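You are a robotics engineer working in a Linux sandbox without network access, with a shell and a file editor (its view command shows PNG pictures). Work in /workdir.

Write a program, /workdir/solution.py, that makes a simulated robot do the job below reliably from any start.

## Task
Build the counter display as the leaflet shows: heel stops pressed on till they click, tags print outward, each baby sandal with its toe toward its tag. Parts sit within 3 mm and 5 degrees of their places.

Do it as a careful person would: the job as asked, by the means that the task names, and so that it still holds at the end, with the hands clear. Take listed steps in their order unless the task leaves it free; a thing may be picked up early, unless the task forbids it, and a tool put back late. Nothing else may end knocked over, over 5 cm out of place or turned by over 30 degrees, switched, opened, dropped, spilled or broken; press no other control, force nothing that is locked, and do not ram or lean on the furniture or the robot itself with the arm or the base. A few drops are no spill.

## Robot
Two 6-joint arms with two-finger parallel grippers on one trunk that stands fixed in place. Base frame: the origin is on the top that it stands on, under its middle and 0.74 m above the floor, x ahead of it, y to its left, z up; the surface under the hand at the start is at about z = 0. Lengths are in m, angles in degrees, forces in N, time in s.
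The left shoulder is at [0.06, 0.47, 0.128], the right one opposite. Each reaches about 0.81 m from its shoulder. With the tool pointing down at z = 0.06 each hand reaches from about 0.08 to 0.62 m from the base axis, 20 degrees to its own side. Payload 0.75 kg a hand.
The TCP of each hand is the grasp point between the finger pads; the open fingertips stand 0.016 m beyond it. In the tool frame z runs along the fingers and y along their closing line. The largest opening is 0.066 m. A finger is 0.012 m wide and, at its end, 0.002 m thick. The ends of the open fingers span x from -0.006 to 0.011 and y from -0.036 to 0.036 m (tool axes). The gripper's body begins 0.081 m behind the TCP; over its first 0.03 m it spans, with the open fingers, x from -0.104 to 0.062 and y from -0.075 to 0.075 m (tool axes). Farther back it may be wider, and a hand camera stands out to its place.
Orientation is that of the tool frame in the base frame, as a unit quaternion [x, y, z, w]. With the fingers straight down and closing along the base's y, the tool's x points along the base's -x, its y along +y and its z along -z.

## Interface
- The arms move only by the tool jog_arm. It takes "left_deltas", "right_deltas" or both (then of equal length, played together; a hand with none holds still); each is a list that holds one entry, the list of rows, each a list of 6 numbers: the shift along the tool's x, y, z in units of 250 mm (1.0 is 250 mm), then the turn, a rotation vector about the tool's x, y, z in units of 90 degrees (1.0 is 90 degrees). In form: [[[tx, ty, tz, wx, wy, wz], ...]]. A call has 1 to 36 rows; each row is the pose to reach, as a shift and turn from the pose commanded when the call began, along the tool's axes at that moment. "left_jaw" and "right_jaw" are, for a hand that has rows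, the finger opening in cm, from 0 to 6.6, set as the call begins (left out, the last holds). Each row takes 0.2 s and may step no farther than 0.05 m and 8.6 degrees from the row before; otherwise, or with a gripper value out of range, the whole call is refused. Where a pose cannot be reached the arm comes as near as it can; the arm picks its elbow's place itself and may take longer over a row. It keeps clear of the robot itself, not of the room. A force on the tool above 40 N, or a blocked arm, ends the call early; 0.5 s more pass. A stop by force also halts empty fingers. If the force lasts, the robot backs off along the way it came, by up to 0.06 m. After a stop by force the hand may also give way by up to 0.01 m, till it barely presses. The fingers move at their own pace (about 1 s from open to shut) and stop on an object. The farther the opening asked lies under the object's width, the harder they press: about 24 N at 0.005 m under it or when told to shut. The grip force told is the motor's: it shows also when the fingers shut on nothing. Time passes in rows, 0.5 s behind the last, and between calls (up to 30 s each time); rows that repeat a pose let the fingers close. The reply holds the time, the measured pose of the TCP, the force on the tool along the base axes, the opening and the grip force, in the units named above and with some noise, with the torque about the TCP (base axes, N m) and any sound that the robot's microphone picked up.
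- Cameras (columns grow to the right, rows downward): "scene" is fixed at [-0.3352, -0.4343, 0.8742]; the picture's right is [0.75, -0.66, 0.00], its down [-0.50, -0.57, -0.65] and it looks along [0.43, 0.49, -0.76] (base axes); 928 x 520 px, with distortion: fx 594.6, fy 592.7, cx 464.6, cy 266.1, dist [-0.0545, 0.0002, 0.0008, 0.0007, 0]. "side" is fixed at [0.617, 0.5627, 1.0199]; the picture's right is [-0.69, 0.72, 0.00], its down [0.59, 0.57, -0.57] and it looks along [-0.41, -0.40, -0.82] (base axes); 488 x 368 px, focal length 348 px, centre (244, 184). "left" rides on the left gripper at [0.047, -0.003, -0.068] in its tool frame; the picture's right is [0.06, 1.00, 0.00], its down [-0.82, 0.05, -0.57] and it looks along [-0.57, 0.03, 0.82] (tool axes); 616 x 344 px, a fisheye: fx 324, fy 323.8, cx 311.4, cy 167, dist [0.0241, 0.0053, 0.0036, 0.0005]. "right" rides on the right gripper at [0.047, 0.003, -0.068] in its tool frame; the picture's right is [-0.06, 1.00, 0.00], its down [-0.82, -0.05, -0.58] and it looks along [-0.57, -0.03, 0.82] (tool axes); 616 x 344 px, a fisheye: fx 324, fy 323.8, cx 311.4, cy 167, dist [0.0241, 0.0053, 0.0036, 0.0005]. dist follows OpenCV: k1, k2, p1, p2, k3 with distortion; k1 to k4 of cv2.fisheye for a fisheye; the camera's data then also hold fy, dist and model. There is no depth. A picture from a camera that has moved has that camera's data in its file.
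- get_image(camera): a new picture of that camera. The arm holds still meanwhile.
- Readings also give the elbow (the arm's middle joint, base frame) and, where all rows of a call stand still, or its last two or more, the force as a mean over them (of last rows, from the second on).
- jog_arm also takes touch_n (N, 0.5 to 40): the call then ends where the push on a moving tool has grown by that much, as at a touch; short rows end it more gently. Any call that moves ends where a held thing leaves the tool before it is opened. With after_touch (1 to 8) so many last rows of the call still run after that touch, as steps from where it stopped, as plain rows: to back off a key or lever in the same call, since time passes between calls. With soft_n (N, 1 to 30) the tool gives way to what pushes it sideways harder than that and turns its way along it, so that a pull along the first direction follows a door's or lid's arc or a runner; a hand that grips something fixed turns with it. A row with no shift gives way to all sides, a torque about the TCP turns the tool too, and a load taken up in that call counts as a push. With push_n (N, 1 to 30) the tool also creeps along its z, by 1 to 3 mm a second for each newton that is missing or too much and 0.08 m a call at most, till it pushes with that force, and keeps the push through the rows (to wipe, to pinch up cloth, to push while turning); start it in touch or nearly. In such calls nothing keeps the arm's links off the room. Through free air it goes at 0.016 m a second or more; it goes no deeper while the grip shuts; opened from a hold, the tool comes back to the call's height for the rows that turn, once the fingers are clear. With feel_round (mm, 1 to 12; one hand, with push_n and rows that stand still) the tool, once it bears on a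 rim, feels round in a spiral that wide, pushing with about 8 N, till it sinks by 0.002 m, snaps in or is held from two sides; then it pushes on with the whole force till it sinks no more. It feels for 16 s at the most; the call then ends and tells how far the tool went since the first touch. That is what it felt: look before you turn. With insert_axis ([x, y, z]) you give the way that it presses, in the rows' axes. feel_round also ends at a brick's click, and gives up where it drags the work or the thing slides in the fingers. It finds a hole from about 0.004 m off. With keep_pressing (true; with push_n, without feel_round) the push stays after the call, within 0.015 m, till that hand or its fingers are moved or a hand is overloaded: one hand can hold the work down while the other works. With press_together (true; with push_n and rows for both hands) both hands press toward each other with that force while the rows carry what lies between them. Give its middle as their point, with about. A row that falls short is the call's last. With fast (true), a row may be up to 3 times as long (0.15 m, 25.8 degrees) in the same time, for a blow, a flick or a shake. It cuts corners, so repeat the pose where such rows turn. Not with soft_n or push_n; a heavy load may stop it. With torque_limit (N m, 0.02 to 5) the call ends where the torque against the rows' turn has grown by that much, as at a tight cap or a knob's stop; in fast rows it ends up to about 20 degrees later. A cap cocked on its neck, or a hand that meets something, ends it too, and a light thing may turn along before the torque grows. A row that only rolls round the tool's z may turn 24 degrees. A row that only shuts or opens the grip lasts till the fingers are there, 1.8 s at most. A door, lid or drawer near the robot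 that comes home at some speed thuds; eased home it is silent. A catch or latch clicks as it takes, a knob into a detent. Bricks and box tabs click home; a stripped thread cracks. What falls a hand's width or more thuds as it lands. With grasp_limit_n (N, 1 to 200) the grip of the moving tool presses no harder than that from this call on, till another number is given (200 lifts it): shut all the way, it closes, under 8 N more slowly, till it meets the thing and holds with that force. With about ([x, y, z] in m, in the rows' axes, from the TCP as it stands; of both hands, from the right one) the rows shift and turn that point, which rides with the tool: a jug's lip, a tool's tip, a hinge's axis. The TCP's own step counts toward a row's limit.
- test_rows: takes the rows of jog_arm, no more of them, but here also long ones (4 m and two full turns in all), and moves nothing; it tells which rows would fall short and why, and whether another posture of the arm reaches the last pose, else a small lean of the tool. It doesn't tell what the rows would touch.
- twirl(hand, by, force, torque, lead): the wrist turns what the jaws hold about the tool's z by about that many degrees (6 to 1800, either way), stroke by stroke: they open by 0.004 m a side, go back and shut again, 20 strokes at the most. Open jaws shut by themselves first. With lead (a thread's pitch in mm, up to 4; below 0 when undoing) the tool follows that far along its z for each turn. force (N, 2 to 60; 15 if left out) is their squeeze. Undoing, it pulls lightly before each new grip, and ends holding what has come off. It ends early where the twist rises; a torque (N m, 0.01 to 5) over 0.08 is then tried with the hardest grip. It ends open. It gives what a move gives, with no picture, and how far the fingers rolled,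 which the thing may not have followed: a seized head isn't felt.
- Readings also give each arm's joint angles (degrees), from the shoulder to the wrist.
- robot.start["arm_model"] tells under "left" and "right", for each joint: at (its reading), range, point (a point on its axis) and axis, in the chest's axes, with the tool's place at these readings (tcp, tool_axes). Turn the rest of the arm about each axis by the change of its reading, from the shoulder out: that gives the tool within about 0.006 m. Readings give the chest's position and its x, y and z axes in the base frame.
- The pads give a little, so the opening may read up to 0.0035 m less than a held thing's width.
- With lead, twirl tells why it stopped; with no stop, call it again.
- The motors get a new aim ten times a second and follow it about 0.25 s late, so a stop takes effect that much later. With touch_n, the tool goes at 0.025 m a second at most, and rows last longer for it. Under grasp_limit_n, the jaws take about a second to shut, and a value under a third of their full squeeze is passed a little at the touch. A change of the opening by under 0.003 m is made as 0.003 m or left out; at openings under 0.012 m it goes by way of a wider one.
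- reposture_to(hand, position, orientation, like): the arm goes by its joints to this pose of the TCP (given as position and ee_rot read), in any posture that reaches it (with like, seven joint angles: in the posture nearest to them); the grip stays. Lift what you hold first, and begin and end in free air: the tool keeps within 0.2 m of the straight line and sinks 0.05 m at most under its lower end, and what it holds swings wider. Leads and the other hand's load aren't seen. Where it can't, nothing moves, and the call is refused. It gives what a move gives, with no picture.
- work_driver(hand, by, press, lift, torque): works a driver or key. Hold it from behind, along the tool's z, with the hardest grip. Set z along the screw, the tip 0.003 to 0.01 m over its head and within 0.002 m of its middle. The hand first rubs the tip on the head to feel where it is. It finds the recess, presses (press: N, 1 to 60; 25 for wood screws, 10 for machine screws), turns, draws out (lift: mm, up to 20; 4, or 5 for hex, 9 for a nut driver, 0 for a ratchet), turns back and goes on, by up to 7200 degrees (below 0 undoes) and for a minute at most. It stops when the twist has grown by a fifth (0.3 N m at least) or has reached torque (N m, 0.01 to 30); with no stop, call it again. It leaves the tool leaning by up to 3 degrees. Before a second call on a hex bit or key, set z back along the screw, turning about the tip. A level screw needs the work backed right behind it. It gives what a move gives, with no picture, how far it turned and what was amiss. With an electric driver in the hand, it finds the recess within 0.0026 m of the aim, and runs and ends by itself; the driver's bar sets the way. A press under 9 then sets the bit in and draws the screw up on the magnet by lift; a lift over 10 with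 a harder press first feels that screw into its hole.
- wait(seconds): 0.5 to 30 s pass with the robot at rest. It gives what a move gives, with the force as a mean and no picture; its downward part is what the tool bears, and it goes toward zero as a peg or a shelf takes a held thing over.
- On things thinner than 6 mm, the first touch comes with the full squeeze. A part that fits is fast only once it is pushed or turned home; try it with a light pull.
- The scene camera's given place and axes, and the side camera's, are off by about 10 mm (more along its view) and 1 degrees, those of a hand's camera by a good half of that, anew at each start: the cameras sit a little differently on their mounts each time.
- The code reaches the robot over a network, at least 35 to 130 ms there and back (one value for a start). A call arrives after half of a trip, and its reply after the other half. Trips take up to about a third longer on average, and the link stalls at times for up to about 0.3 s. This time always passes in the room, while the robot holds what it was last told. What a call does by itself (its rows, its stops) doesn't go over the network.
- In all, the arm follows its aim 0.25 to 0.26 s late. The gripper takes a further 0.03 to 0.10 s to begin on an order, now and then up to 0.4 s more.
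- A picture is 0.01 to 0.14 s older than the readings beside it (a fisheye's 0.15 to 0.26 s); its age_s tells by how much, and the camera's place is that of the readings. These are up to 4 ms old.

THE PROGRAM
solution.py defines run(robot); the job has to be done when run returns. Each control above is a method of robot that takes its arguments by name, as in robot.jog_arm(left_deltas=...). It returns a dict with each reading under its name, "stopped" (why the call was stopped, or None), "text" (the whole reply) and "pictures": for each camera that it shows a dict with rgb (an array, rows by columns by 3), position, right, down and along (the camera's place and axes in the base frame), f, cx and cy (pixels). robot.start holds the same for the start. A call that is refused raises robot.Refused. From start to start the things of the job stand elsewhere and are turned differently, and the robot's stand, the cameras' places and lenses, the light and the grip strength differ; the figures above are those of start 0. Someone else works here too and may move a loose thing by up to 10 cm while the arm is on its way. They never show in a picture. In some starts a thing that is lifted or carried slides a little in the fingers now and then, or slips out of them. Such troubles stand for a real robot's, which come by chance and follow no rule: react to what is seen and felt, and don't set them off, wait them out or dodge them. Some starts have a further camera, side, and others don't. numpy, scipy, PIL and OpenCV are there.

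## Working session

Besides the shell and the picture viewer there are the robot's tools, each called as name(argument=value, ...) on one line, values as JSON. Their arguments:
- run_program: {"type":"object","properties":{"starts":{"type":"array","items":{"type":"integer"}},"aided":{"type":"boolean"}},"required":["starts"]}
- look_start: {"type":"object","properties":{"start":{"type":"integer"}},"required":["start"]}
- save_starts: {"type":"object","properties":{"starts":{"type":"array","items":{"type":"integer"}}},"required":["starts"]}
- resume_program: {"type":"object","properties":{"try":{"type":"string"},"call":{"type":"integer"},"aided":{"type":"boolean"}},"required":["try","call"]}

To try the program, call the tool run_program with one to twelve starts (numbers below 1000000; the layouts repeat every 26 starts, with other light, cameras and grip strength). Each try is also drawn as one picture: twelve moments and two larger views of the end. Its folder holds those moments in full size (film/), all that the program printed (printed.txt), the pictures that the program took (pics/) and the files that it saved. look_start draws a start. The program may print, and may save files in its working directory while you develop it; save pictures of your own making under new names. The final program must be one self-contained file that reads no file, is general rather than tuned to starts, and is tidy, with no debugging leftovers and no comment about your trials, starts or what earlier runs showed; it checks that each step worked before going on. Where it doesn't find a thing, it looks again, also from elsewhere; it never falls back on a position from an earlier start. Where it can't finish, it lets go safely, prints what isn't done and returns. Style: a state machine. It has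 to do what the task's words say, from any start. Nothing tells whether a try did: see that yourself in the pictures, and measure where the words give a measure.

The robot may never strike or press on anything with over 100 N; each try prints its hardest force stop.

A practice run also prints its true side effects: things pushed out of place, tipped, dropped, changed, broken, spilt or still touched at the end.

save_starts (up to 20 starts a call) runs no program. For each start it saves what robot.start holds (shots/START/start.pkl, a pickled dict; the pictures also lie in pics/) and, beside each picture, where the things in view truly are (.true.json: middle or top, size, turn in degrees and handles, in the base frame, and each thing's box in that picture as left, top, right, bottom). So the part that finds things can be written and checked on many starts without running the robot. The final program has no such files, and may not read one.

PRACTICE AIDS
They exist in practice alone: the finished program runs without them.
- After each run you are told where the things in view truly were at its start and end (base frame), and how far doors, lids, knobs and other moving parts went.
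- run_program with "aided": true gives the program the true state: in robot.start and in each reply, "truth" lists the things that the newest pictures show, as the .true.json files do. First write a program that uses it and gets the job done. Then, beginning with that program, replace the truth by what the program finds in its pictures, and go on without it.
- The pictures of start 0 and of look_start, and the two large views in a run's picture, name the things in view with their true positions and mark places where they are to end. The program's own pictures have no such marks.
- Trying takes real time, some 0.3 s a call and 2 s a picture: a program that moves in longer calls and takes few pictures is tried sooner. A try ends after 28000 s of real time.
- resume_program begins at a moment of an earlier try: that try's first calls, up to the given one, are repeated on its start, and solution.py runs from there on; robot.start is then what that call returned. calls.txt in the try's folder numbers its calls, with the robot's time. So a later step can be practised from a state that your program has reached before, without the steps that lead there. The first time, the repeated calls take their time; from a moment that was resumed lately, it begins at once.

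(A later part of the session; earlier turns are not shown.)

run_program(starts=[259,243,244,245,246])

```text
start 259: the program ran to its end; ended at 1222 s after 780 calls; force stops 0; side effects: none; picture: runs/034_start259/film.png
truly, at the start (base frame, m): short post middle [0.495, -0.202, 0.024], turned 34.0 degrees; short post middle [0.489, -0.084, 0.024], turned -110.0 degrees; display shelf middle [0.235, 0.133, 0.009], turned 80.0 degrees; article tag middle [0.542, -0.399, 0.017], turned -122.0 degrees; baby sandal middle [0.261, -0.398, 0.028], turned -91.0 degrees; medium post middle [0.489, -0.01, 0.042], turned 156.0 degrees; medium post middle [0.571, 0.185, 0.042], turned -170.0 degrees; display shelf middle [0.541, 0.343, 0.009], turned 17.0 degrees; article tag middle [0.378, -0.352, 0.017], turned -173.0 degrees; baby sandal middle [0.279, -0.467, 0.024], turned -93.0 degrees; tall post middle [0.401, 0.123, 0.059], turned -87.0 degrees; tall post middle [0.435, 0.246, 0.059], turned -62.0 degrees; display shelf middle [0.244, 0.363, 0.009], turned -60.0 degrees; article tag middle [0.371, -0.283, 0.017], turned 95.0 degrees; baby sandal middle [0.205, -0.321, 0.027], turned -81.0 degrees; heel stop middle [0.327, -0.297, 0.011], turned 52.0 degrees
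truly, at the end (base frame, m): short post middle [0.276, -0.015, 0.048], turned 39.0 degrees; short post middle [0.376, -0.015, 0.048], turned -93.0 degrees; display shelf middle [0.326, -0.015, 0.073], turned -90.0 degrees; article tag middle [0.207, -0.014, 0.033], turned -90.0 degrees; baby sandal middle [0.318, -0.015, 0.101], turned -90.0 degrees; medium post middle [0.375, -0.1, 0.066], turned 155.0 degrees; medium post middle [0.275, -0.1, 0.066], turned 151.0 degrees; display shelf middle [0.325, -0.1, 0.108], turned -90.0 degrees; article tag middle [0.209, -0.099, 0.033], turned -90.0 degrees; baby sandal middle [0.317, -0.099, 0.132], turned -90.0 degrees; tall post middle [0.375, -0.185, 0.083], turned 15.0 degrees; tall post middle [0.275, -0.185, 0.083], turned 168.0 degrees; display shelf middle [0.325, -0.186, 0.143], turned -90.0 degrees; article tag middle [0.209, -0.184, 0.033], turned -90.0 degrees; baby sandal middle [0.318, -0.185, 0.17], turned -90.0 degrees; heel stop middle [0.4, -0.186, 0.154], turned 173.0 degrees
The red sandal in the left column sits badly and is placed again.
The display is built.

start 243: the program ran to its end; ended at 1348 s after 863 calls; force stops 0; side effects: none; picture: runs/034_start243/film.png
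truly, at the start (base frame, m): short post middle [0.396, 0.413, 0.024], turned -160.0 degrees; short post middle [0.415, -0.355, 0.024], turned -147.0 degrees; display shelf middle [0.065, 0.126, 0.009], turned -68.0 degrees; article tag middle [0.351, -0.483, 0.017], turned -136.0 degrees; baby sandal middle [0.216, -0.327, 0.028], turned -91.0 degrees; medium post middle [0.374, 0.344, 0.042], turned -173.0 degrees; medium post middle [0.41, 0.169, 0.042], turned -153.0 degrees; display shelf middle [0.296, 0.255, 0.009], turned -75.0 degrees; article tag middle [0.461, -0.103, 0.017], turned 119.0 degrees; baby sandal middle [0.228, -0.453, 0.024], turned 59.0 degrees; tall post middle [0.46, 0.213, 0.059], turned -73.0 degrees; tall post middle [0.459, 0.323, 0.059], turned -95.0 degrees; display shelf middle [0.219, 0.439, 0.009], turned 13.0 degrees; article tag middle [0.337, -0.301, 0.017], turned -68.0 degrees; baby sandal middle [0.383, -0.228, 0.027], turned -100.0 degrees; heel stop middle [0.462, -0.009, 0.011], turned -22.0 degrees
truly, at the end (base frame, m): short post middle [0.375, 0.085, 0.048], turned 118.0 degrees; short post middle [0.274, 0.085, 0.048], turned -93.0 degrees; display shelf middle [0.325, 0.0, 0.108], turned -90.0 degrees; article tag middle [0.207, 0.086, 0.033], turned -90.0 degrees; baby sandal middle [0.317, 0.085, 0.101], turned -90.0 degrees; medium post middle [0.375, 0.0, 0.066], turned 146.0 degrees; medium post middle [0.275, 0.0, 0.066], turned 139.0 degrees; display shelf middle [0.324, 0.085, 0.073], turned -90.0 degrees; article tag middle [0.208, 0.0, 0.033], turned -90.0 degrees; baby sandal middle [0.317, -0.001, 0.132], turned -90.0 degrees; tall post middle [0.375, -0.085, 0.083], turned -109.0 degrees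; tall post middle [0.275, -0.085, 0.083], turned -140.0 degrees; display shelf middle [0.325, -0.085, 0.143], turned -90.0 degrees; article tag middle [0.208, -0.084, 0.033], turned -90.0 degrees; baby sandal middle [0.317, -0.084, 0.17], turned -91.0 degrees; heel stop middle [0.399, 0.085, 0.084], turned 75.0 degrees
The blue sandal in the middle column sits badly and is placed again.
The display is built.

start 244: the program ran to its end; ended at 1354 s after 858 calls; force stops 0; side effects: none; picture: runs/034_start244/film.png
truly, at the start (base frame, m): short post middle [0.532, 0.465, 0.024], turned 1.0 degrees; short post middle [0.509, -0.294, 0.024], turned 91.0 degrees; display shelf middle [0.204, 0.287, 0.009], turned -90.0 degrees; article tag middle [0.133, -0.326, 0.017], turned -177.0 degrees; baby sandal middle [0.219, -0.188, 0.028], turned -82.0 degrees; medium post middle [0.466, 0.136, 0.042], turned 94.0 degrees; medium post middle [0.457, 0.316, 0.042], turned 70.0 degrees; display shelf middle [0.242, 0.368, 0.009], turned -92.0 degrees; article tag middle [0.592, -0.188, 0.017], turned -45.0 degrees; baby sandal middle [0.339, -0.305, 0.024], turned 82.0 degrees; tall post middle [0.403, 0.325, 0.059], turned -109.0 degrees; tall post middle [0.411, 0.482, 0.059], turned -89.0 degrees; display shelf middle [0.317, 0.58, 0.009], turned -59.0 degrees; article tag middle [0.39, -0.149, 0.017], turned 25.0 degrees; baby sandal middle [0.26, -0.092, 0.027], turned -93.0 degrees; heel stop middle [0.453, 0.02, 0.011], turned -107.0 degrees
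truly, at the end (base frame, m): short post middle [0.375, 0.185, 0.048], turned -55.0 degrees; display shelf middle [0.326, 0.014, 0.143], turned -90.0 degrees; article tag middle [0.208, 0.184, 0.033], turned -90.0 degrees; baby sandal middle [0.316, 0.185, 0.101], turned -90.0 degrees; medium post middle [0.375, 0.1, 0.066], turned 112.0 degrees; medium post middle [0.275, 0.099, 0.066], turned 76.0 degrees; display shelf middle [0.325, 0.1, 0.108], turned -90.0 degrees; article tag middle [0.208, 0.101, 0.033], turned -89.0 degrees; baby sandal middle [0.318, 0.1, 0.132], turned -90.0 degrees; tall post middle [0.375, 0.015, 0.083], turned -134.0 degrees; tall post middle [0.275, 0.015, 0.083], turned -160.0 degrees; display shelf middle [0.325, 0.186, 0.073], turned -90.0 degrees; article tag middle [0.207, 0.016, 0.033], turned -90.0 degrees; baby sandal middle [0.316, 0.016, 0.17], turned -91.0 degrees; heel stop middle [0.4, 0.186, 0.084], turned -125.0 degrees; heel stop middle [0.401, 0.015, 0.154], turned 57.0 degrees
The blue sandal in the middle column sits badly and is placed again.
The display is built.

start 245: the program ran to its end; ended at 1286 s after 829 calls; force stops 0; side effects: none; picture: runs/034_start245/film.png
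truly, at the start (base frame, m): short post middle [0.479, -0.062, 0.024], turned -170.0 degrees; short post middle [0.492, -0.008, 0.024], turned -115.0 degrees; display shelf middle [0.377, 0.194, 0.009], turned -81.0 degrees; article tag middle [0.456, -0.244, 0.017], turned -149.0 degrees; baby sandal middle [0.33, -0.274, 0.028], turned -88.0 degrees; medium post middle [0.542, 0.291, 0.042], turned -86.0 degrees; medium post middle [0.217, 0.368, 0.042], turned 143.0 degrees; display shelf middle [0.402, 0.44, 0.009], turned -148.0 degrees; article tag middle [0.519, -0.271, 0.017], turned 178.0 degrees; baby sandal middle [0.185, -0.362, 0.024], turned -77.0 degrees; tall post middle [0.353, 0.302, 0.059], turned -73.0 degrees; tall post middle [0.491, 0.272, 0.059], turned -84.0 degrees; display shelf middle [0.069, 0.239, 0.009], turned -131.0 degrees; article tag middle [0.244, -0.198, 0.017], turned 123.0 degrees; baby sandal middle [0.347, -0.203, 0.027], turned 92.0 degrees; heel stop middle [0.36, -0.371, 0.011], turned -43.0 degrees
truly, at the end (base frame, m): short post middle [0.375, 0.085, 0.048], turned -147.0 degrees; short post middle [0.275, 0.085, 0.048], turned -93.0 degrees; display shelf middle [0.326, -0.085, 0.143], turned -89.0 degrees; article tag middle [0.209, 0.086, 0.033], turned -90.0 degrees; baby sandal middle [0.317, 0.085, 0.101], turned -90.0 degrees; medium post middle [0.375, 0.0, 0.066], turned -32.0 degrees; medium post middle [0.275, 0.0, 0.066], turned 109.0 degrees; display shelf middle [0.325, 0.0, 0.108], turned -90.0 degrees; article tag middle [0.209, 0.001, 0.033], turned -90.0 degrees; baby sandal middle [0.317, 0.0, 0.132], turned -90.0 degrees; tall post middle [0.275, -0.085, 0.083], turned -109.0 degrees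; tall post middle [0.375, -0.085, 0.083], turned -116.0 degrees; display shelf middle [0.325, 0.085, 0.073], turned -90.0 degrees; article tag middle [0.208, -0.085, 0.033], turned -90.0 degrees; baby sandal middle [0.317, -0.085, 0.17], turned -90.0 degrees; heel stop middle [0.4, 0.0, 0.119], turned -13.0 degrees
The red sandal in the left column sits badly and is placed again.
The display is built.

start 246: the program ran to its end; ended at 1389 s after 846 calls; force stops 0; side effects: none; picture: runs/034_start246/film.png
truly, at the start (base frame, m): short post middle [0.49, 0.302, 0.024], turned -12.0 degrees; short post middle [0.475, -0.045, 0.024], turned -101.0 degrees; display shelf middle [0.334, 0.101, 0.009], turned -94.0 degrees; article tag middle [0.391, -0.593, 0.017], turned -160.0 degrees; baby sandal middle [0.205, -0.618, 0.028], turned 86.0 degrees; medium post middle [0.426, 0.342, 0.042], turned 9.0 degrees; medium post middle [0.29, 0.285, 0.042], turned 134.0 degrees; display shelf middle [0.223, 0.191, 0.009], turned -90.0 degrees; article tag middle [0.22, -0.401, 0.017], turned 44.0 degrees; baby sandal middle [0.315, -0.356, 0.024], turned 1.0 degrees; tall post middle [0.409, 0.217, 0.059], turned -112.0 degrees; tall post middle [0.416, 0.265, 0.059], turned -112.0 degrees; display shelf middle [0.152, 0.309, 0.009], turned 99.0 degrees; article tag middle [0.414, -0.529, 0.017], turned 43.0 degrees; baby sandal middle [0.2, -0.337, 0.027], turned -92.0 degrees; heel stop middle [0.417, -0.329, 0.011], turned -108.0 degrees
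truly, at the end (base frame, m): short post middle [0.275, -0.016, 0.048], turned -146.0 degrees; short post middle [0.375, -0.015, 0.048], turned -98.0 degrees; display shelf middle [0.325, -0.016, 0.073], turned -90.0 degrees; article tag middle [0.208, -0.014, 0.033], turned -90.0 degrees; baby sandal middle [0.318, -0.015, 0.101], turned -90.0 degrees; medium post middle [0.275, -0.1, 0.066], turned 159.0 degrees; medium post middle [0.375, -0.1, 0.066], turned -25.0 degrees; display shelf middle [0.325, -0.1, 0.108], turned -91.0 degrees; article tag middle [0.208, -0.099, 0.033], turned -90.0 degrees; baby sandal middle [0.317, -0.099, 0.132], turned -90.0 degrees; tall post middle [0.375, -0.185, 0.083], turned 108.0 degrees; tall post middle [0.275, -0.185, 0.083], turned 103.0 degrees; display shelf middle [0.326, -0.185, 0.143], turned -89.0 degrees; article tag middle [0.208, -0.184, 0.033], turned -90.0 degrees; baby sandal middle [0.316, -0.185, 0.17], turned -90.0 degrees; heel stop middle [0.4, -0.016, 0.084], turned -78.0 degrees
Trouble: the heel stop is not where it was.
Trouble: the blue tag is not where it was.
The blue sandal in the middle column sits badly and is placed again.
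The display is built.
```

```bash
cd /workdir; cmp solution.py final_034.py && echo same; ls runs/034_start259; tail -3 runs/034_start259/calls.txt | cut -c1-250; for r in runs/034_*; do echo $r $(grep -ci "snap\|click" $r/calls.txt) $(grep -ci "thud" $r/calls.txt); done; ls runs/034_start259/film | tr '\n' ' '
python3 - <<'E'
import cv2,glob,numpy as np
ims=[]
for r in sorted(glob.glob('runs/034_*')):
    f=sorted(glob.glob(r+'/pics/*.png'))[-2:]
    row=[cv2.imread(x) for x in f]
    for im in row: cv2.putText(im,r[-3:],(5,25),0,0.9,(0,255,255),2)
    ims+=row
ims+=[ims[0]*0]*(-len(ims)%3)
cv2.imwrite('v/a.png',np.vstack([np.hstack(ims[i:i+3]) for i in range(0,len(ims),3)]))
E
```

```text
same
calls.txt
film
film.png
pics
printed.txt
solution.py
778 1218.9 s wait
779 1218.9 s get_image
780 1222.3 s jog_arm
runs/034_start243 0 0
runs/034_start244 0 0
runs/034_start245 0 0
runs/034_start246 0 0
runs/034_start259 0 0
00_0s.png 01_38s.png 02_77s.png 03_136s.png 04_217s.png 05_304s.png 06_421s.png 07_574s.png 08_788s.png 09_931s.png 10_1089s.png 11_1222s.png 
```

View /workdir/v/a.png

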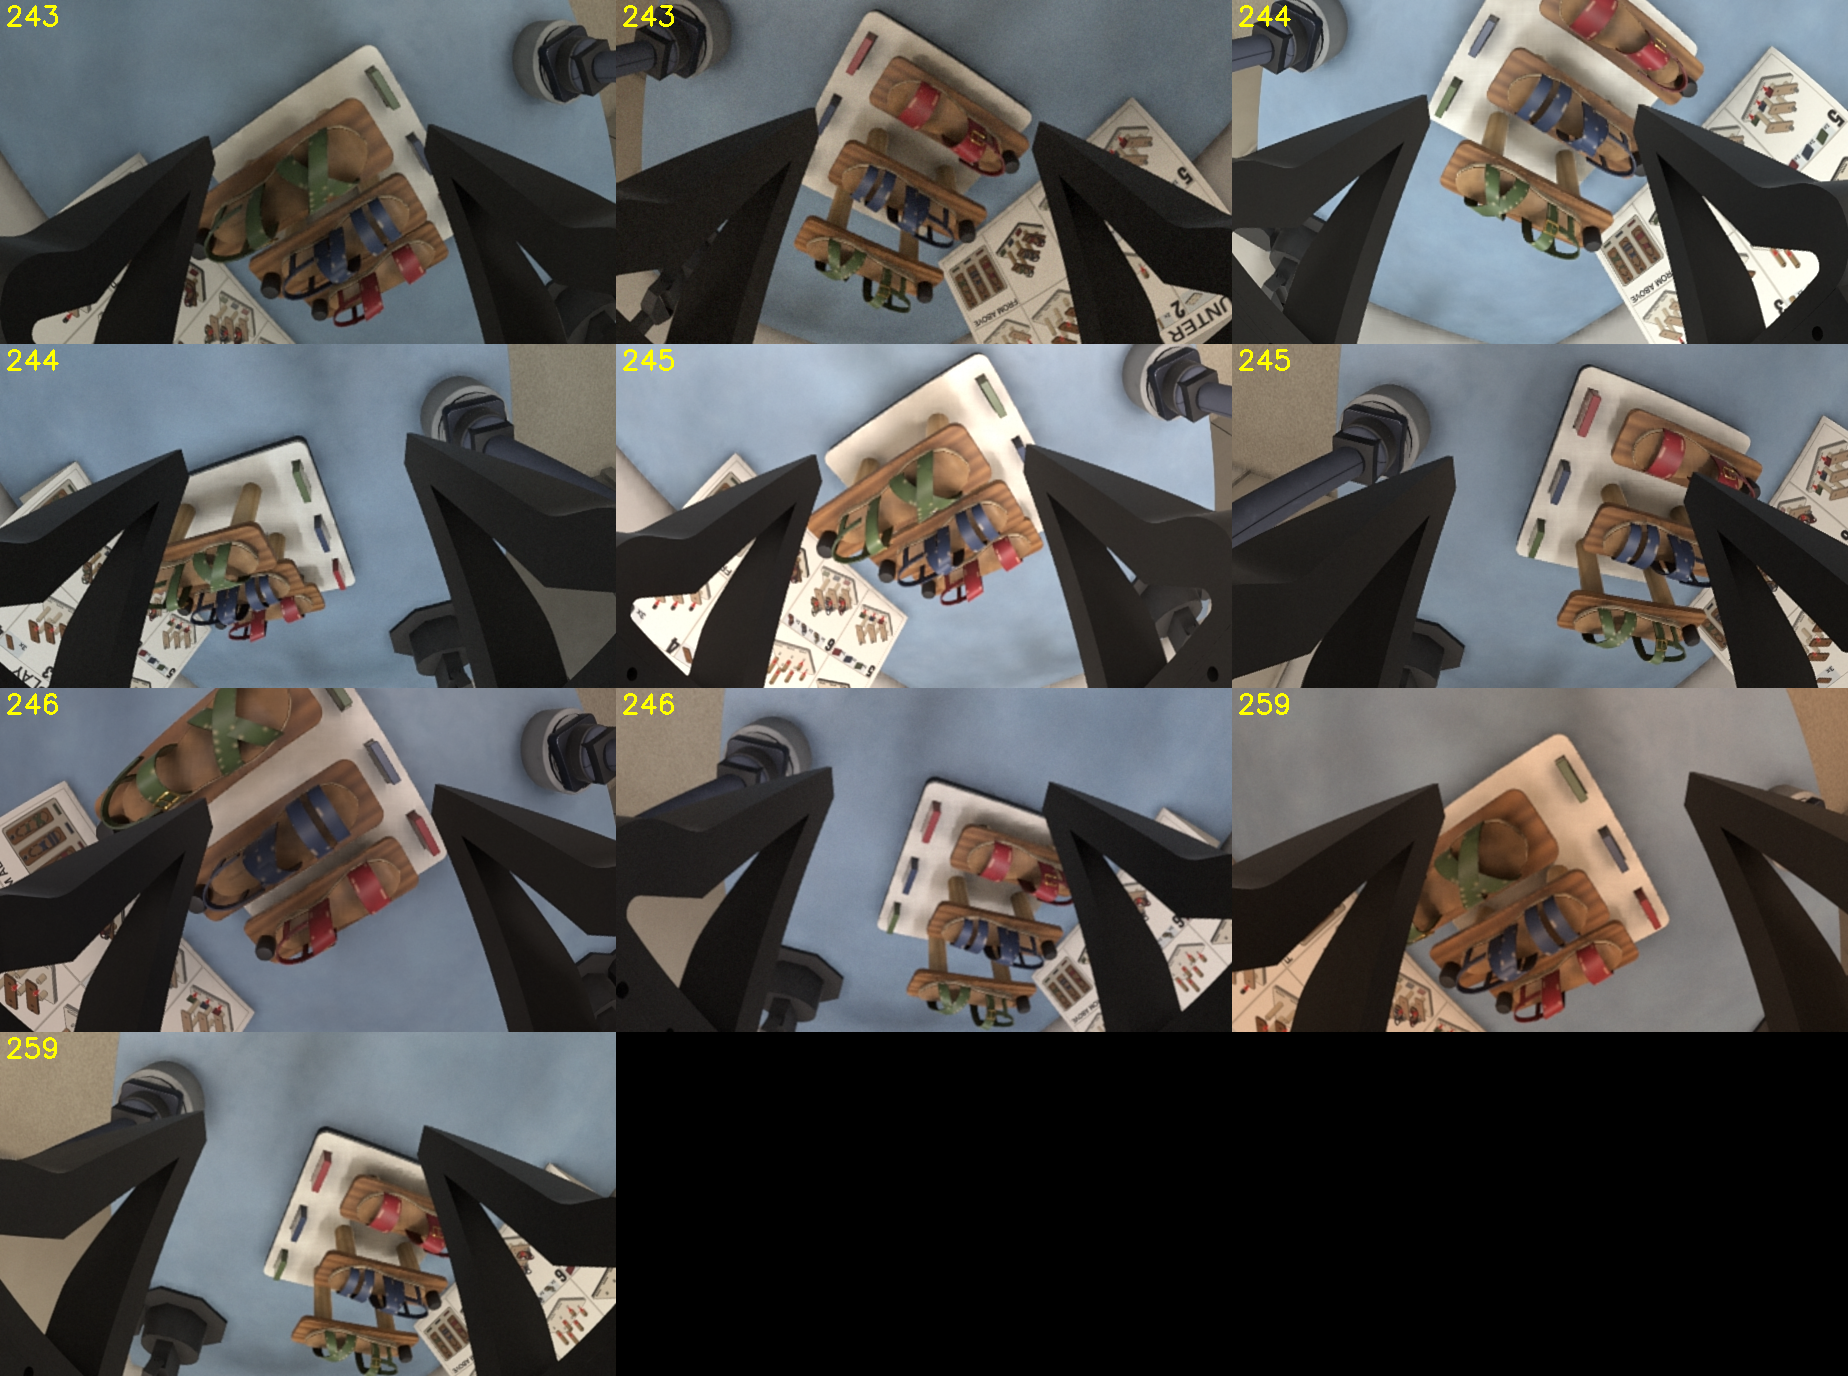

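run_program(starts=[247,248,249,250,251])

```text
start 247: the program ran to its end; ended at 1208 s after 727 calls; force stops 0; side effects: none; picture: runs/035_start247/film.png
truly, at the start (base frame, m): short post middle [0.48, 0.221, 0.024], turned -80.0 degrees; short post middle [0.468, 0.134, 0.024], turned 39.0 degrees; display shelf middle [0.209, 0.299, 0.009], turned -96.0 degrees; article tag middle [0.344, -0.216, 0.017], turned 130.0 degrees; baby sandal middle [0.234, -0.114, 0.028], turned -94.0 degrees; medium post middle [0.554, 0.379, 0.042], turned -10.0 degrees; medium post middle [0.519, 0.53, 0.042], turned -175.0 degrees; display shelf middle [0.256, 0.407, 0.009], turned -76.0 degrees; article tag middle [0.417, -0.211, 0.017], turned -85.0 degrees; baby sandal middle [0.142, -0.293, 0.024], turned -83.0 degrees; tall post middle [0.414, 0.336, 0.059], turned -113.0 degrees; tall post middle [0.462, 0.417, 0.059], turned -57.0 degrees; display shelf middle [0.285, 0.578, 0.009], turned 15.0 degrees; article tag middle [0.397, -0.308, 0.017], turned 153.0 degrees; baby sandal middle [0.445, -0.129, 0.027], turned 87.0 degrees; heel stop middle [0.499, -0.251, 0.011], turned 179.0 degrees
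truly, at the end (base frame, m): short post middle [0.275, 0.185, 0.048], turned -58.0 degrees; short post middle [0.375, 0.185, 0.048], turned 53.0 degrees; display shelf middle [0.325, 0.186, 0.073], turned -90.0 degrees; article tag middle [0.208, 0.184, 0.033], turned -90.0 degrees; baby sandal middle [0.317, 0.185, 0.101], turned -90.0 degrees; medium post middle [0.275, 0.1, 0.066], turned -136.0 degrees; medium post middle [0.375, 0.099, 0.066], turned 133.0 degrees; display shelf middle [0.324, 0.1, 0.108], turned -90.0 degrees; article tag middle [0.208, 0.101, 0.033], turned -90.0 degrees; baby sandal middle [0.317, 0.099, 0.132], turned -90.0 degrees; tall post middle [0.275, 0.015, 0.083], turned -160.0 degrees; tall post middle [0.375, 0.015, 0.083], turned -94.0 degrees; display shelf middle [0.325, 0.014, 0.143], turned -90.0 degrees; article tag middle [0.208, 0.016, 0.033], turned -90.0 degrees; baby sandal middle [0.317, 0.016, 0.17], turned -91.0 degrees; heel stop middle [0.4, 0.186, 0.084], turned -79.0 degrees
The display is built.

start 248: the program ran to its end; ended at 1321 s after 845 calls; force stops 0; side effects: none; picture: runs/035_start248/film.png
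truly, at the start (base frame, m): short post middle [0.482, 0.161, 0.024], turned 166.0 degrees; short post middle [0.492, -0.012, 0.024], turned 140.0 degrees; display shelf middle [0.345, 0.28, 0.009], turned -89.0 degrees; article tag middle [0.36, -0.115, 0.017], turned -15.0 degrees; baby sandal middle [0.265, -0.19, 0.028], turned -86.0 degrees; medium post middle [0.476, 0.276, 0.042], turned 167.0 degrees; medium post middle [0.509, 0.361, 0.042], turned 57.0 degrees; display shelf middle [0.268, 0.389, 0.009], turned -85.0 degrees; article tag middle [0.11, -0.266, 0.017], turned 85.0 degrees; baby sandal middle [0.311, -0.348, 0.024], turned 68.0 degrees; tall post middle [0.429, 0.344, 0.059], turned -74.0 degrees; tall post middle [0.401, 0.396, 0.059], turned -126.0 degrees; display shelf middle [0.277, 0.484, 0.009], turned -83.0 degrees; article tag middle [0.46, -0.126, 0.017], turned 14.0 degrees; baby sandal middle [0.247, -0.121, 0.027], turned -91.0 degrees; heel stop middle [0.429, -0.181, 0.011], turned -71.0 degrees
truly, at the end (base frame, m): short post middle [0.375, 0.185, 0.048], turned 165.0 degrees; short post middle [0.275, 0.185, 0.048], turned 128.0 degrees; display shelf middle [0.326, 0.015, 0.143], turned -90.0 degrees; article tag middle [0.208, 0.184, 0.033], turned -90.0 degrees; baby sandal middle [0.318, 0.185, 0.101], turned -90.0 degrees; medium post middle [0.375, 0.1, 0.066], turned 147.0 degrees; medium post middle [0.275, 0.1, 0.066], turned -47.0 degrees; display shelf middle [0.324, 0.186, 0.073], turned -90.0 degrees; article tag middle [0.209, 0.101, 0.033], turned -90.0 degrees; baby sandal middle [0.318, 0.1, 0.132], turned -90.0 degrees; tall post middle [0.276, 0.015, 0.083], turned -118.0 degrees; tall post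 middle [0.376, 0.015, 0.083], turned 180.0 degrees; display shelf middle [0.325, 0.1, 0.108], turned -91.0 degrees; article tag middle [0.208, 0.015, 0.033], turned -90.0 degrees; baby sandal middle [0.316, 0.015, 0.17], turned -89.0 degrees; heel stop middle [0.4, 0.098, 0.119], turned 81.0 degrees
Trouble: the short post is not where it was.
The red sandal in the left column sits badly and is placed again.
The display is built.

start 249: the program ran to its end; ended at 1257 s after 766 calls; force stops 0; side effects: none; picture: runs/035_start249/film.png
truly, at the start (base frame, m): short post middle [0.456, -0.105, 0.024], turned -61.0 degrees; short post middle [0.5, -0.327, 0.024], turned 79.0 degrees; display shelf middle [0.256, 0.081, 0.009], turned -90.0 degrees; article tag middle [0.391, -0.517, 0.017], turned 95.0 degrees; baby sandal middle [0.316, -0.403, 0.028], turned -67.0 degrees; medium post middle [0.457, -0.02, 0.042], turned -39.0 degrees; medium post middle [0.18, 0.33, 0.042], turned -64.0 degrees; display shelf middle [0.254, 0.214, 0.009], turned -105.0 degrees; article tag middle [0.342, -0.517, 0.017], turned -52.0 degrees; baby sandal middle [0.218, -0.547, 0.024], turned -16.0 degrees; tall post middle [0.396, 0.136, 0.059], turned -96.0 degrees; tall post middle [0.515, 0.21, 0.059], turned -101.0 degrees; display shelf middle [0.387, 0.401, 0.009], turned -36.0 degrees; article tag middle [0.415, -0.395, 0.017], turned -114.0 degrees; baby sandal middle [0.395, -0.289, 0.027], turned -74.0 degrees; heel stop middle [0.458, -0.155, 0.011], turned 44.0 degrees
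truly, at the end (base frame, m): short post middle [0.375, -0.015, 0.048], turned -35.0 degrees; short post middle [0.275, -0.015, 0.048], turned 145.0 degrees; display shelf middle [0.326, -0.1, 0.108], turned -90.0 degrees; article tag middle [0.208, -0.014, 0.033], turned -90.0 degrees; baby sandal middle [0.318, -0.014, 0.101], turned -90.0 degrees; medium post middle [0.375, -0.1, 0.066], turned -44.0 degrees; medium post middle [0.276, -0.1, 0.066], turned 47.0 degrees; display shelf middle [0.325, -0.016, 0.073], turned -90.0 degrees; article tag middle [0.209, -0.1, 0.033], turned -90.0 degrees; baby sandal middle [0.317, -0.1, 0.132], turned -90.0 degrees; tall post middle [0.375, -0.185, 0.083], turned 1.0 degrees; tall post middle [0.275, -0.185, 0.083], turned -51.0 degrees; display shelf middle [0.325, -0.185, 0.143], turned -89.0 degrees; article tag middle [0.208, -0.184, 0.033], turned -91.0 degrees; baby sandal middle [0.317, -0.185, 0.17], turned -91.0 degrees; heel stop middle [0.4, -0.184, 0.154], turned 17.0 degrees
The display is built.

start 250: the program ran to its end; ended at 1277 s after 804 calls; force stops 0; side effects: none; picture: runs/035_start250/film.png
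truly, at the start (base frame, m): short post middle [0.386, -0.163, 0.024], turned 140.0 degrees; short post middle [0.502, -0.263, 0.024], turned -174.0 degrees; display shelf middle [0.181, 0.194, 0.009], turned -93.0 degrees; article tag middle [0.511, -0.314, 0.017], turned 60.0 degrees; baby sandal middle [0.359, -0.235, 0.028], turned 97.0 degrees; medium post middle [0.47, 0.465, 0.042], turned -179.0 degrees; medium post middle [0.56, 0.325, 0.042], turned -40.0 degrees; display shelf middle [0.294, 0.288, 0.009], turned 87.0 degrees; article tag middle [0.502, -0.413, 0.017], turned -176.0 degrees; baby sandal middle [0.373, -0.36, 0.024], turned -88.0 degrees; tall post middle [0.466, 0.162, 0.059], turned -68.0 degrees; tall post middle [0.377, 0.191, 0.059], turned -77.0 degrees; display shelf middle [0.284, 0.437, 0.009], turned -37.0 degrees; article tag middle [0.232, -0.506, 0.017], turned -153.0 degrees; baby sandal middle [0.069, -0.184, 0.027], turned -171.0 degrees; heel stop middle [0.282, -0.446, 0.011], turned 10.0 degrees
truly, at the end (base frame, m): short post middle [0.275, 0.085, 0.048], turned 150.0 degrees; short post middle [0.375, 0.085, 0.048], turned -107.0 degrees; display shelf middle [0.324, 0.085, 0.073], turned -90.0 degrees; article tag middle [0.208, 0.086, 0.033], turned -90.0 degrees; baby sandal middle [0.317, 0.085, 0.101], turned -90.0 degrees; medium post middle [0.275, 0.0, 0.066], turned 114.0 degrees; medium post middle [0.375, 0.0, 0.066], turned -75.0 degrees; display shelf middle [0.326, -0.001, 0.108], turned -90.0 degrees; article tag middle [0.208, 0.001, 0.033], turned -90.0 degrees; baby sandal middle [0.317, 0.0, 0.132], turned -90.0 degrees; tall post middle [0.275, -0.085, 0.083], turned -108.0 degrees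; tall post middle [0.375, -0.085, 0.083], turned -95.0 degrees; display shelf middle [0.325, -0.085, 0.143], turned -89.0 degrees; article tag middle [0.209, -0.084, 0.033], turned -90.0 degrees; baby sandal middle [0.317, -0.086, 0.17], turned -90.0 degrees; heel stop middle [0.4, -0.085, 0.154], turned 57.0 degrees
Trouble: the green sandal is not where it was.
The green sandal in the right column sits badly and is placed again.
The display is built.

start 251: the program ran to its end; ended at 1288 s after 809 calls; force stops 0; side effects: none; picture: runs/035_start251/film.png
truly, at the start (base frame, m): short post middle [0.454, 0.192, 0.024], turned -12.0 degrees; short post middle [0.47, 0.12, 0.024], turned -84.0 degrees; display shelf middle [0.245, 0.198, 0.009], turned -95.0 degrees; article tag middle [0.392, -0.331, 0.017], turned -110.0 degrees; baby sandal middle [0.052, -0.153, 0.028], turned -109.0 degrees; medium post middle [0.612, 0.253, 0.042], turned 148.0 degrees; medium post middle [0.226, 0.383, 0.042], turned 18.0 degrees; display shelf middle [0.278, 0.285, 0.009], turned -91.0 degrees; article tag middle [0.479, -0.361, 0.017], turned 76.0 degrees; baby sandal middle [0.209, -0.346, 0.024], turned 84.0 degrees; tall post middle [0.427, 0.294, 0.059], turned -64.0 degrees; tall post middle [0.389, 0.215, 0.059], turned -83.0 degrees; display shelf middle [0.35, 0.393, 0.009], turned 110.0 degrees; article tag middle [0.281, -0.189, 0.017], turned -111.0 degrees; baby sandal middle [0.471, -0.086, 0.027], turned 180.0 degrees; heel stop middle [0.304, -0.449, 0.011], turned -80.0 degrees
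truly, at the end (base frame, m): short post middle [0.275, 0.085, 0.048], turned -8.0 degrees; short post middle [0.375, 0.085, 0.048], turned -38.0 degrees; display shelf middle [0.326, 0.0, 0.108], turned -91.0 degrees; article tag middle [0.208, 0.086, 0.033], turned -90.0 degrees; baby sandal middle [0.317, 0.086, 0.101], turned -91.0 degrees; medium post middle [0.275, 0.0, 0.066], turned -130.0 degrees; medium post middle [0.375, 0.0, 0.066], turned 131.0 degrees; display shelf middle [0.325, 0.084, 0.073], turned -90.0 degrees; article tag middle [0.209, 0.001, 0.033], turned -90.0 degrees; baby sandal middle [0.317, 0.0, 0.132], turned -90.0 degrees; tall post middle [0.375, -0.085, 0.083], turned -106.0 degrees; tall post middle [0.275, -0.085, 0.083], turned -98.0 degrees; display shelf middle [0.325, -0.085, 0.143], turned -89.0 degrees; article tag middle [0.208, -0.084, 0.033], turned -90.0 degrees; baby sandal middle [0.317, -0.085, 0.17], turned -91.0 degrees; heel stop middle [0.4, -0.084, 0.154], turned -48.0 degrees
The display is built.
```

```bash
cd /workdir; cmp solution.py final_034.py && cmp solution.py runs/035_start251/solution.py && echo same; grep -n "#" solution.py | grep -v "# ---" | cut -c1-170; cat runs/03[45]_*/printed.txt | sort | uniq -c; grep -l "sits badly" runs/03[45]_*/printed.txt | wc -l;  grep -l "not where" runs/03[45]_*/printed.txt | wc -l
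python3 - <<'E'
import cv2,glob,numpy as np
ims=[]
for r in sorted(glob.glob('runs/035_*')):
    f=sorted(glob.glob(r+'/pics/*.png'))[-2:]+sorted(glob.glob(r+'/film/*.png'))[-1:]
    row=[cv2.resize(cv2.imread(x),(616,344)) for x in f]
    for im in row: cv2.putText(im,r[-3:],(5,25),0,0.9,(0,255,255),2)
    ims+=row
cv2.imwrite('v/a.png',np.vstack([np.hstack(ims[i:i+3]) for i in range(0,len(ims),3)]))
E
```

```text
same
248:# Sections through a finger: z, then the least and greatest x and y, with y counted from the gripping face.
296:# A stretch of outline: points, the directions along it and out of it, and the image feature that is high inside.
571:# Each part's frame lies under its middle and has the plate's axes once the part is in its place.
586:# A way to pinch a part: the point between the pads, how far down the fingers it lies, the turn of the
587:# closing line from y, the part's width there, the hand's tilts about that line, and a cost. One that
588:# is not firm only serves to fetch a fallen part; one with a roll comes from the part's side.
864:GIVE = np.array([0.2, 0.19, 0.24, 0.7, 0.7, 0.7]) * DEG  # how far each joint yields to one newton metre
865:STEADY_LEAD = np.array([0.5, 0.5, 0.5, 0.9, 0.5, 0.9])  # the share of each joint's usual lead that just holds it still
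867:# Expected size of an arm's faults: joint zeros, camera place and turn, shoulder place and turn, tool place.
1089:LINK_ALLOWANCE = 0.006  # the links' boxes are this much larger than the links
1090:FOOT_GUARD = 0.055  # the robot refuses to bring a hand nearer than this to the core of its own foot
1455:        self.evidence = np.array([0.0 if kind.has_front else np.inf, np.inf])  # for its front and its top
1713:# A grip is the tool's pose in the part's frame. A berth is where an arm holds a part with it at the start
1714:# or end of a move, with the opening that the fingers have room for and how far they go straight up.
1725:        self.seen_off, self.doubts = {}, 0  # for each arm, how far off its camera last saw the seat
      3 The blue sandal in the middle column sits badly and is placed again.
     10 The display is built.
      1 The green sandal in the right column sits badly and is placed again.
      3 The red sandal in the left column sits badly and is placed again.
      1 Trouble: the blue tag is not where it was.
      1 Trouble: the green sandal is not where it was.
      1 Trouble: the heel stop is not where it was.
      1 Trouble: the short post is not where it was.
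7
3
```

View /workdir/v/a.png

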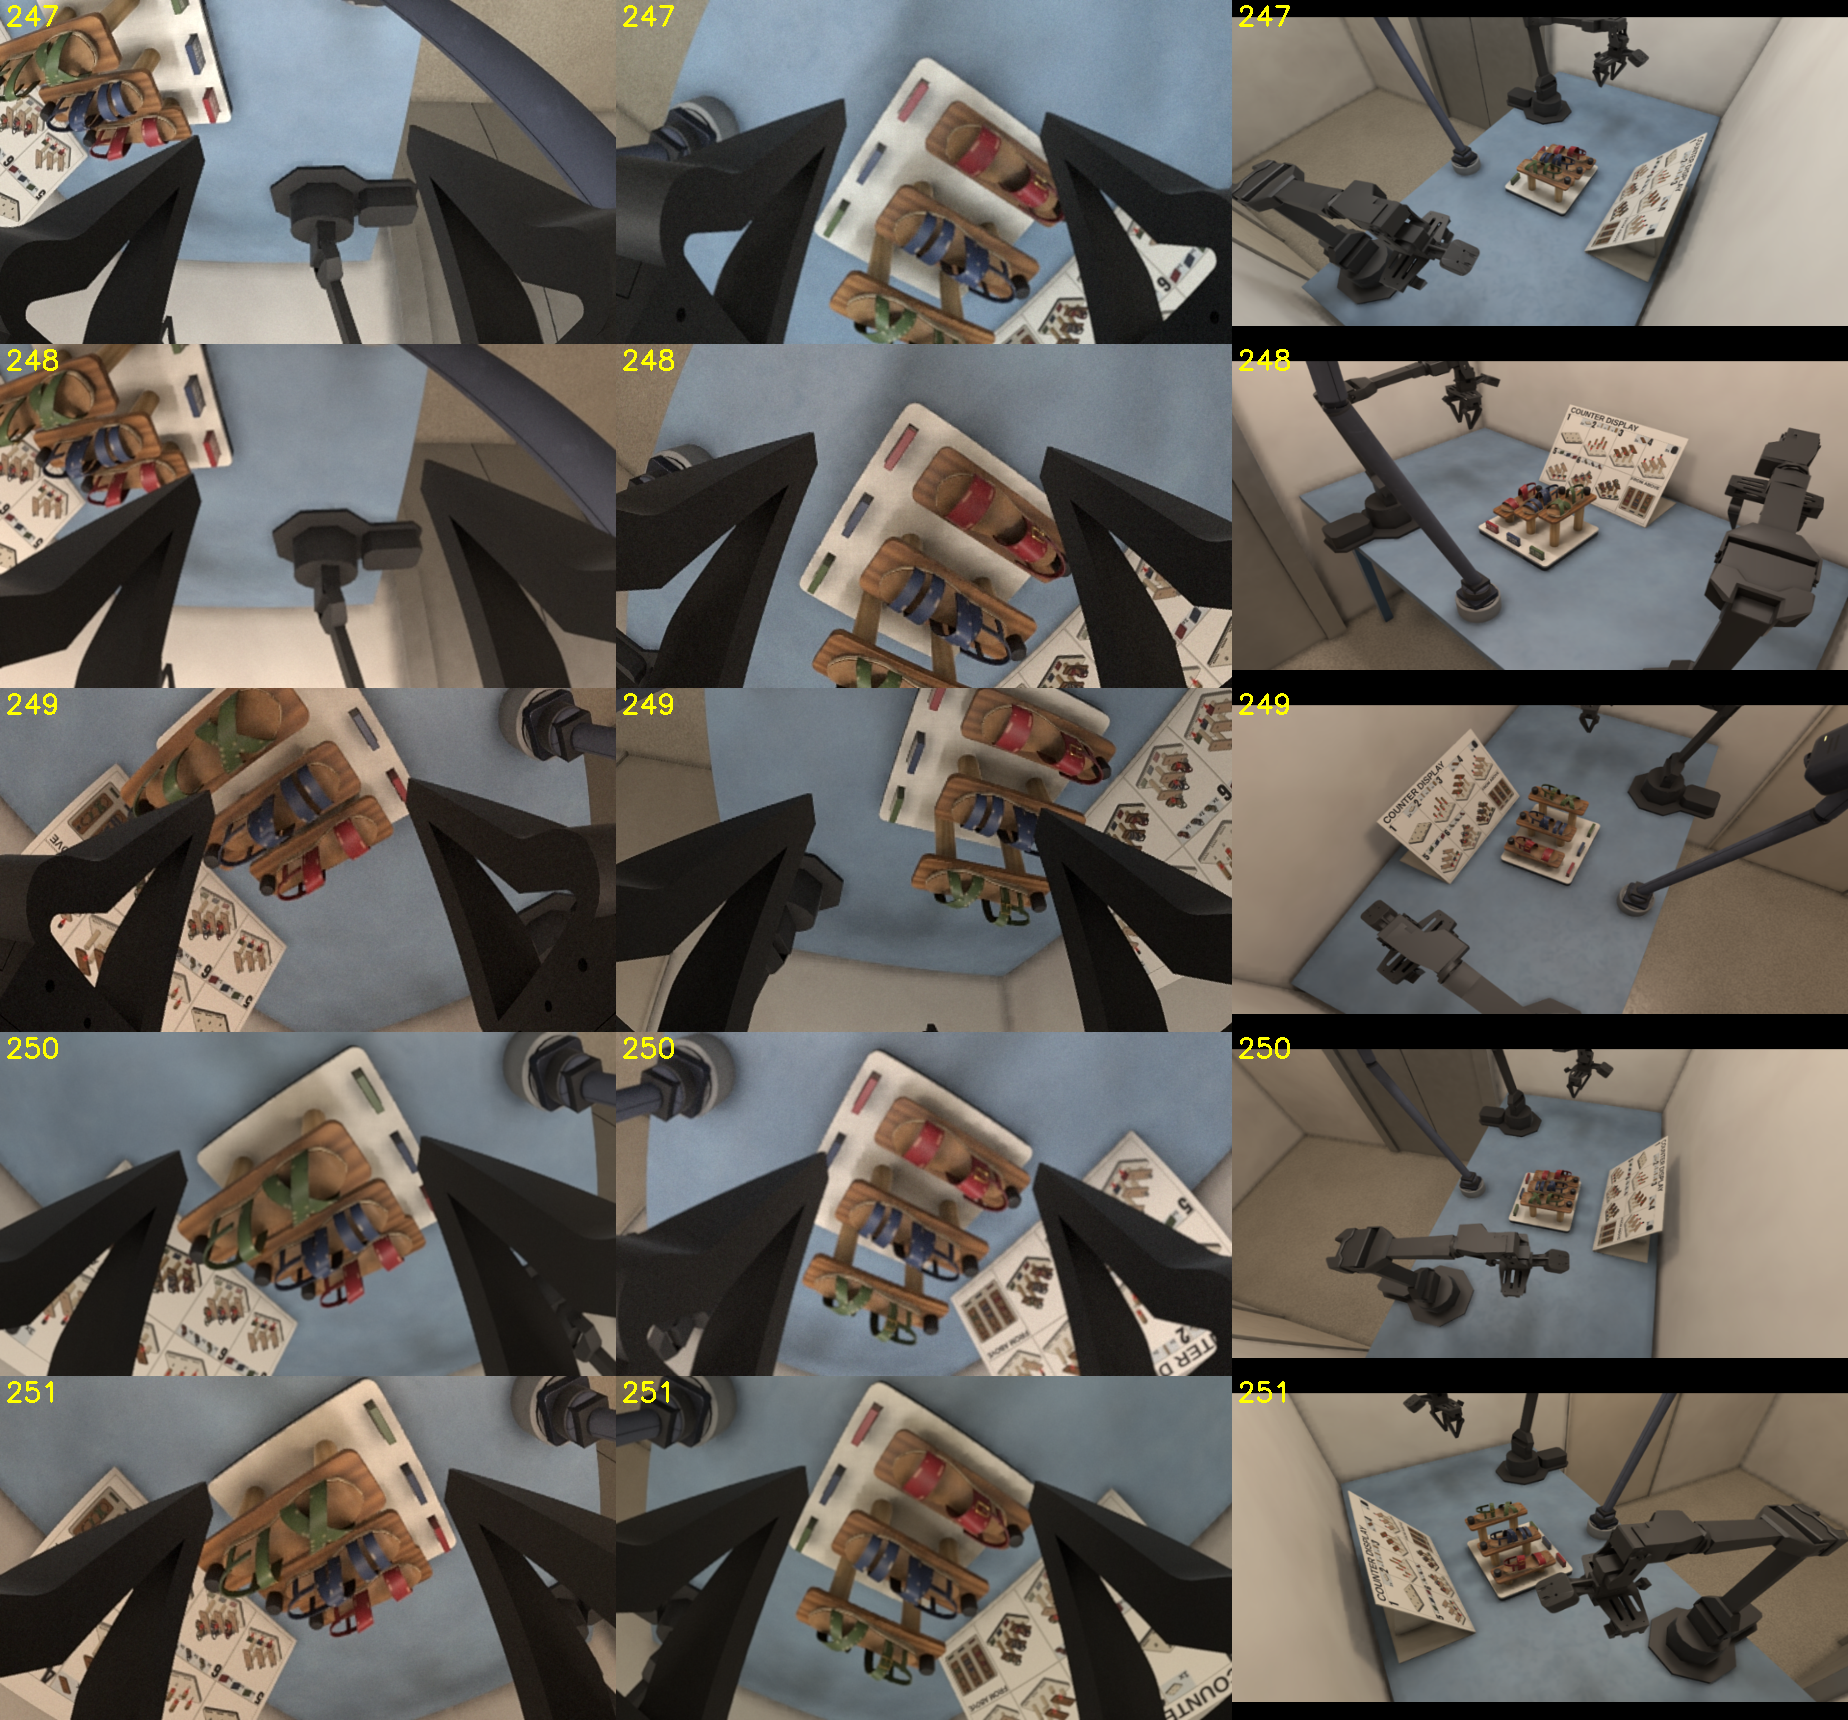

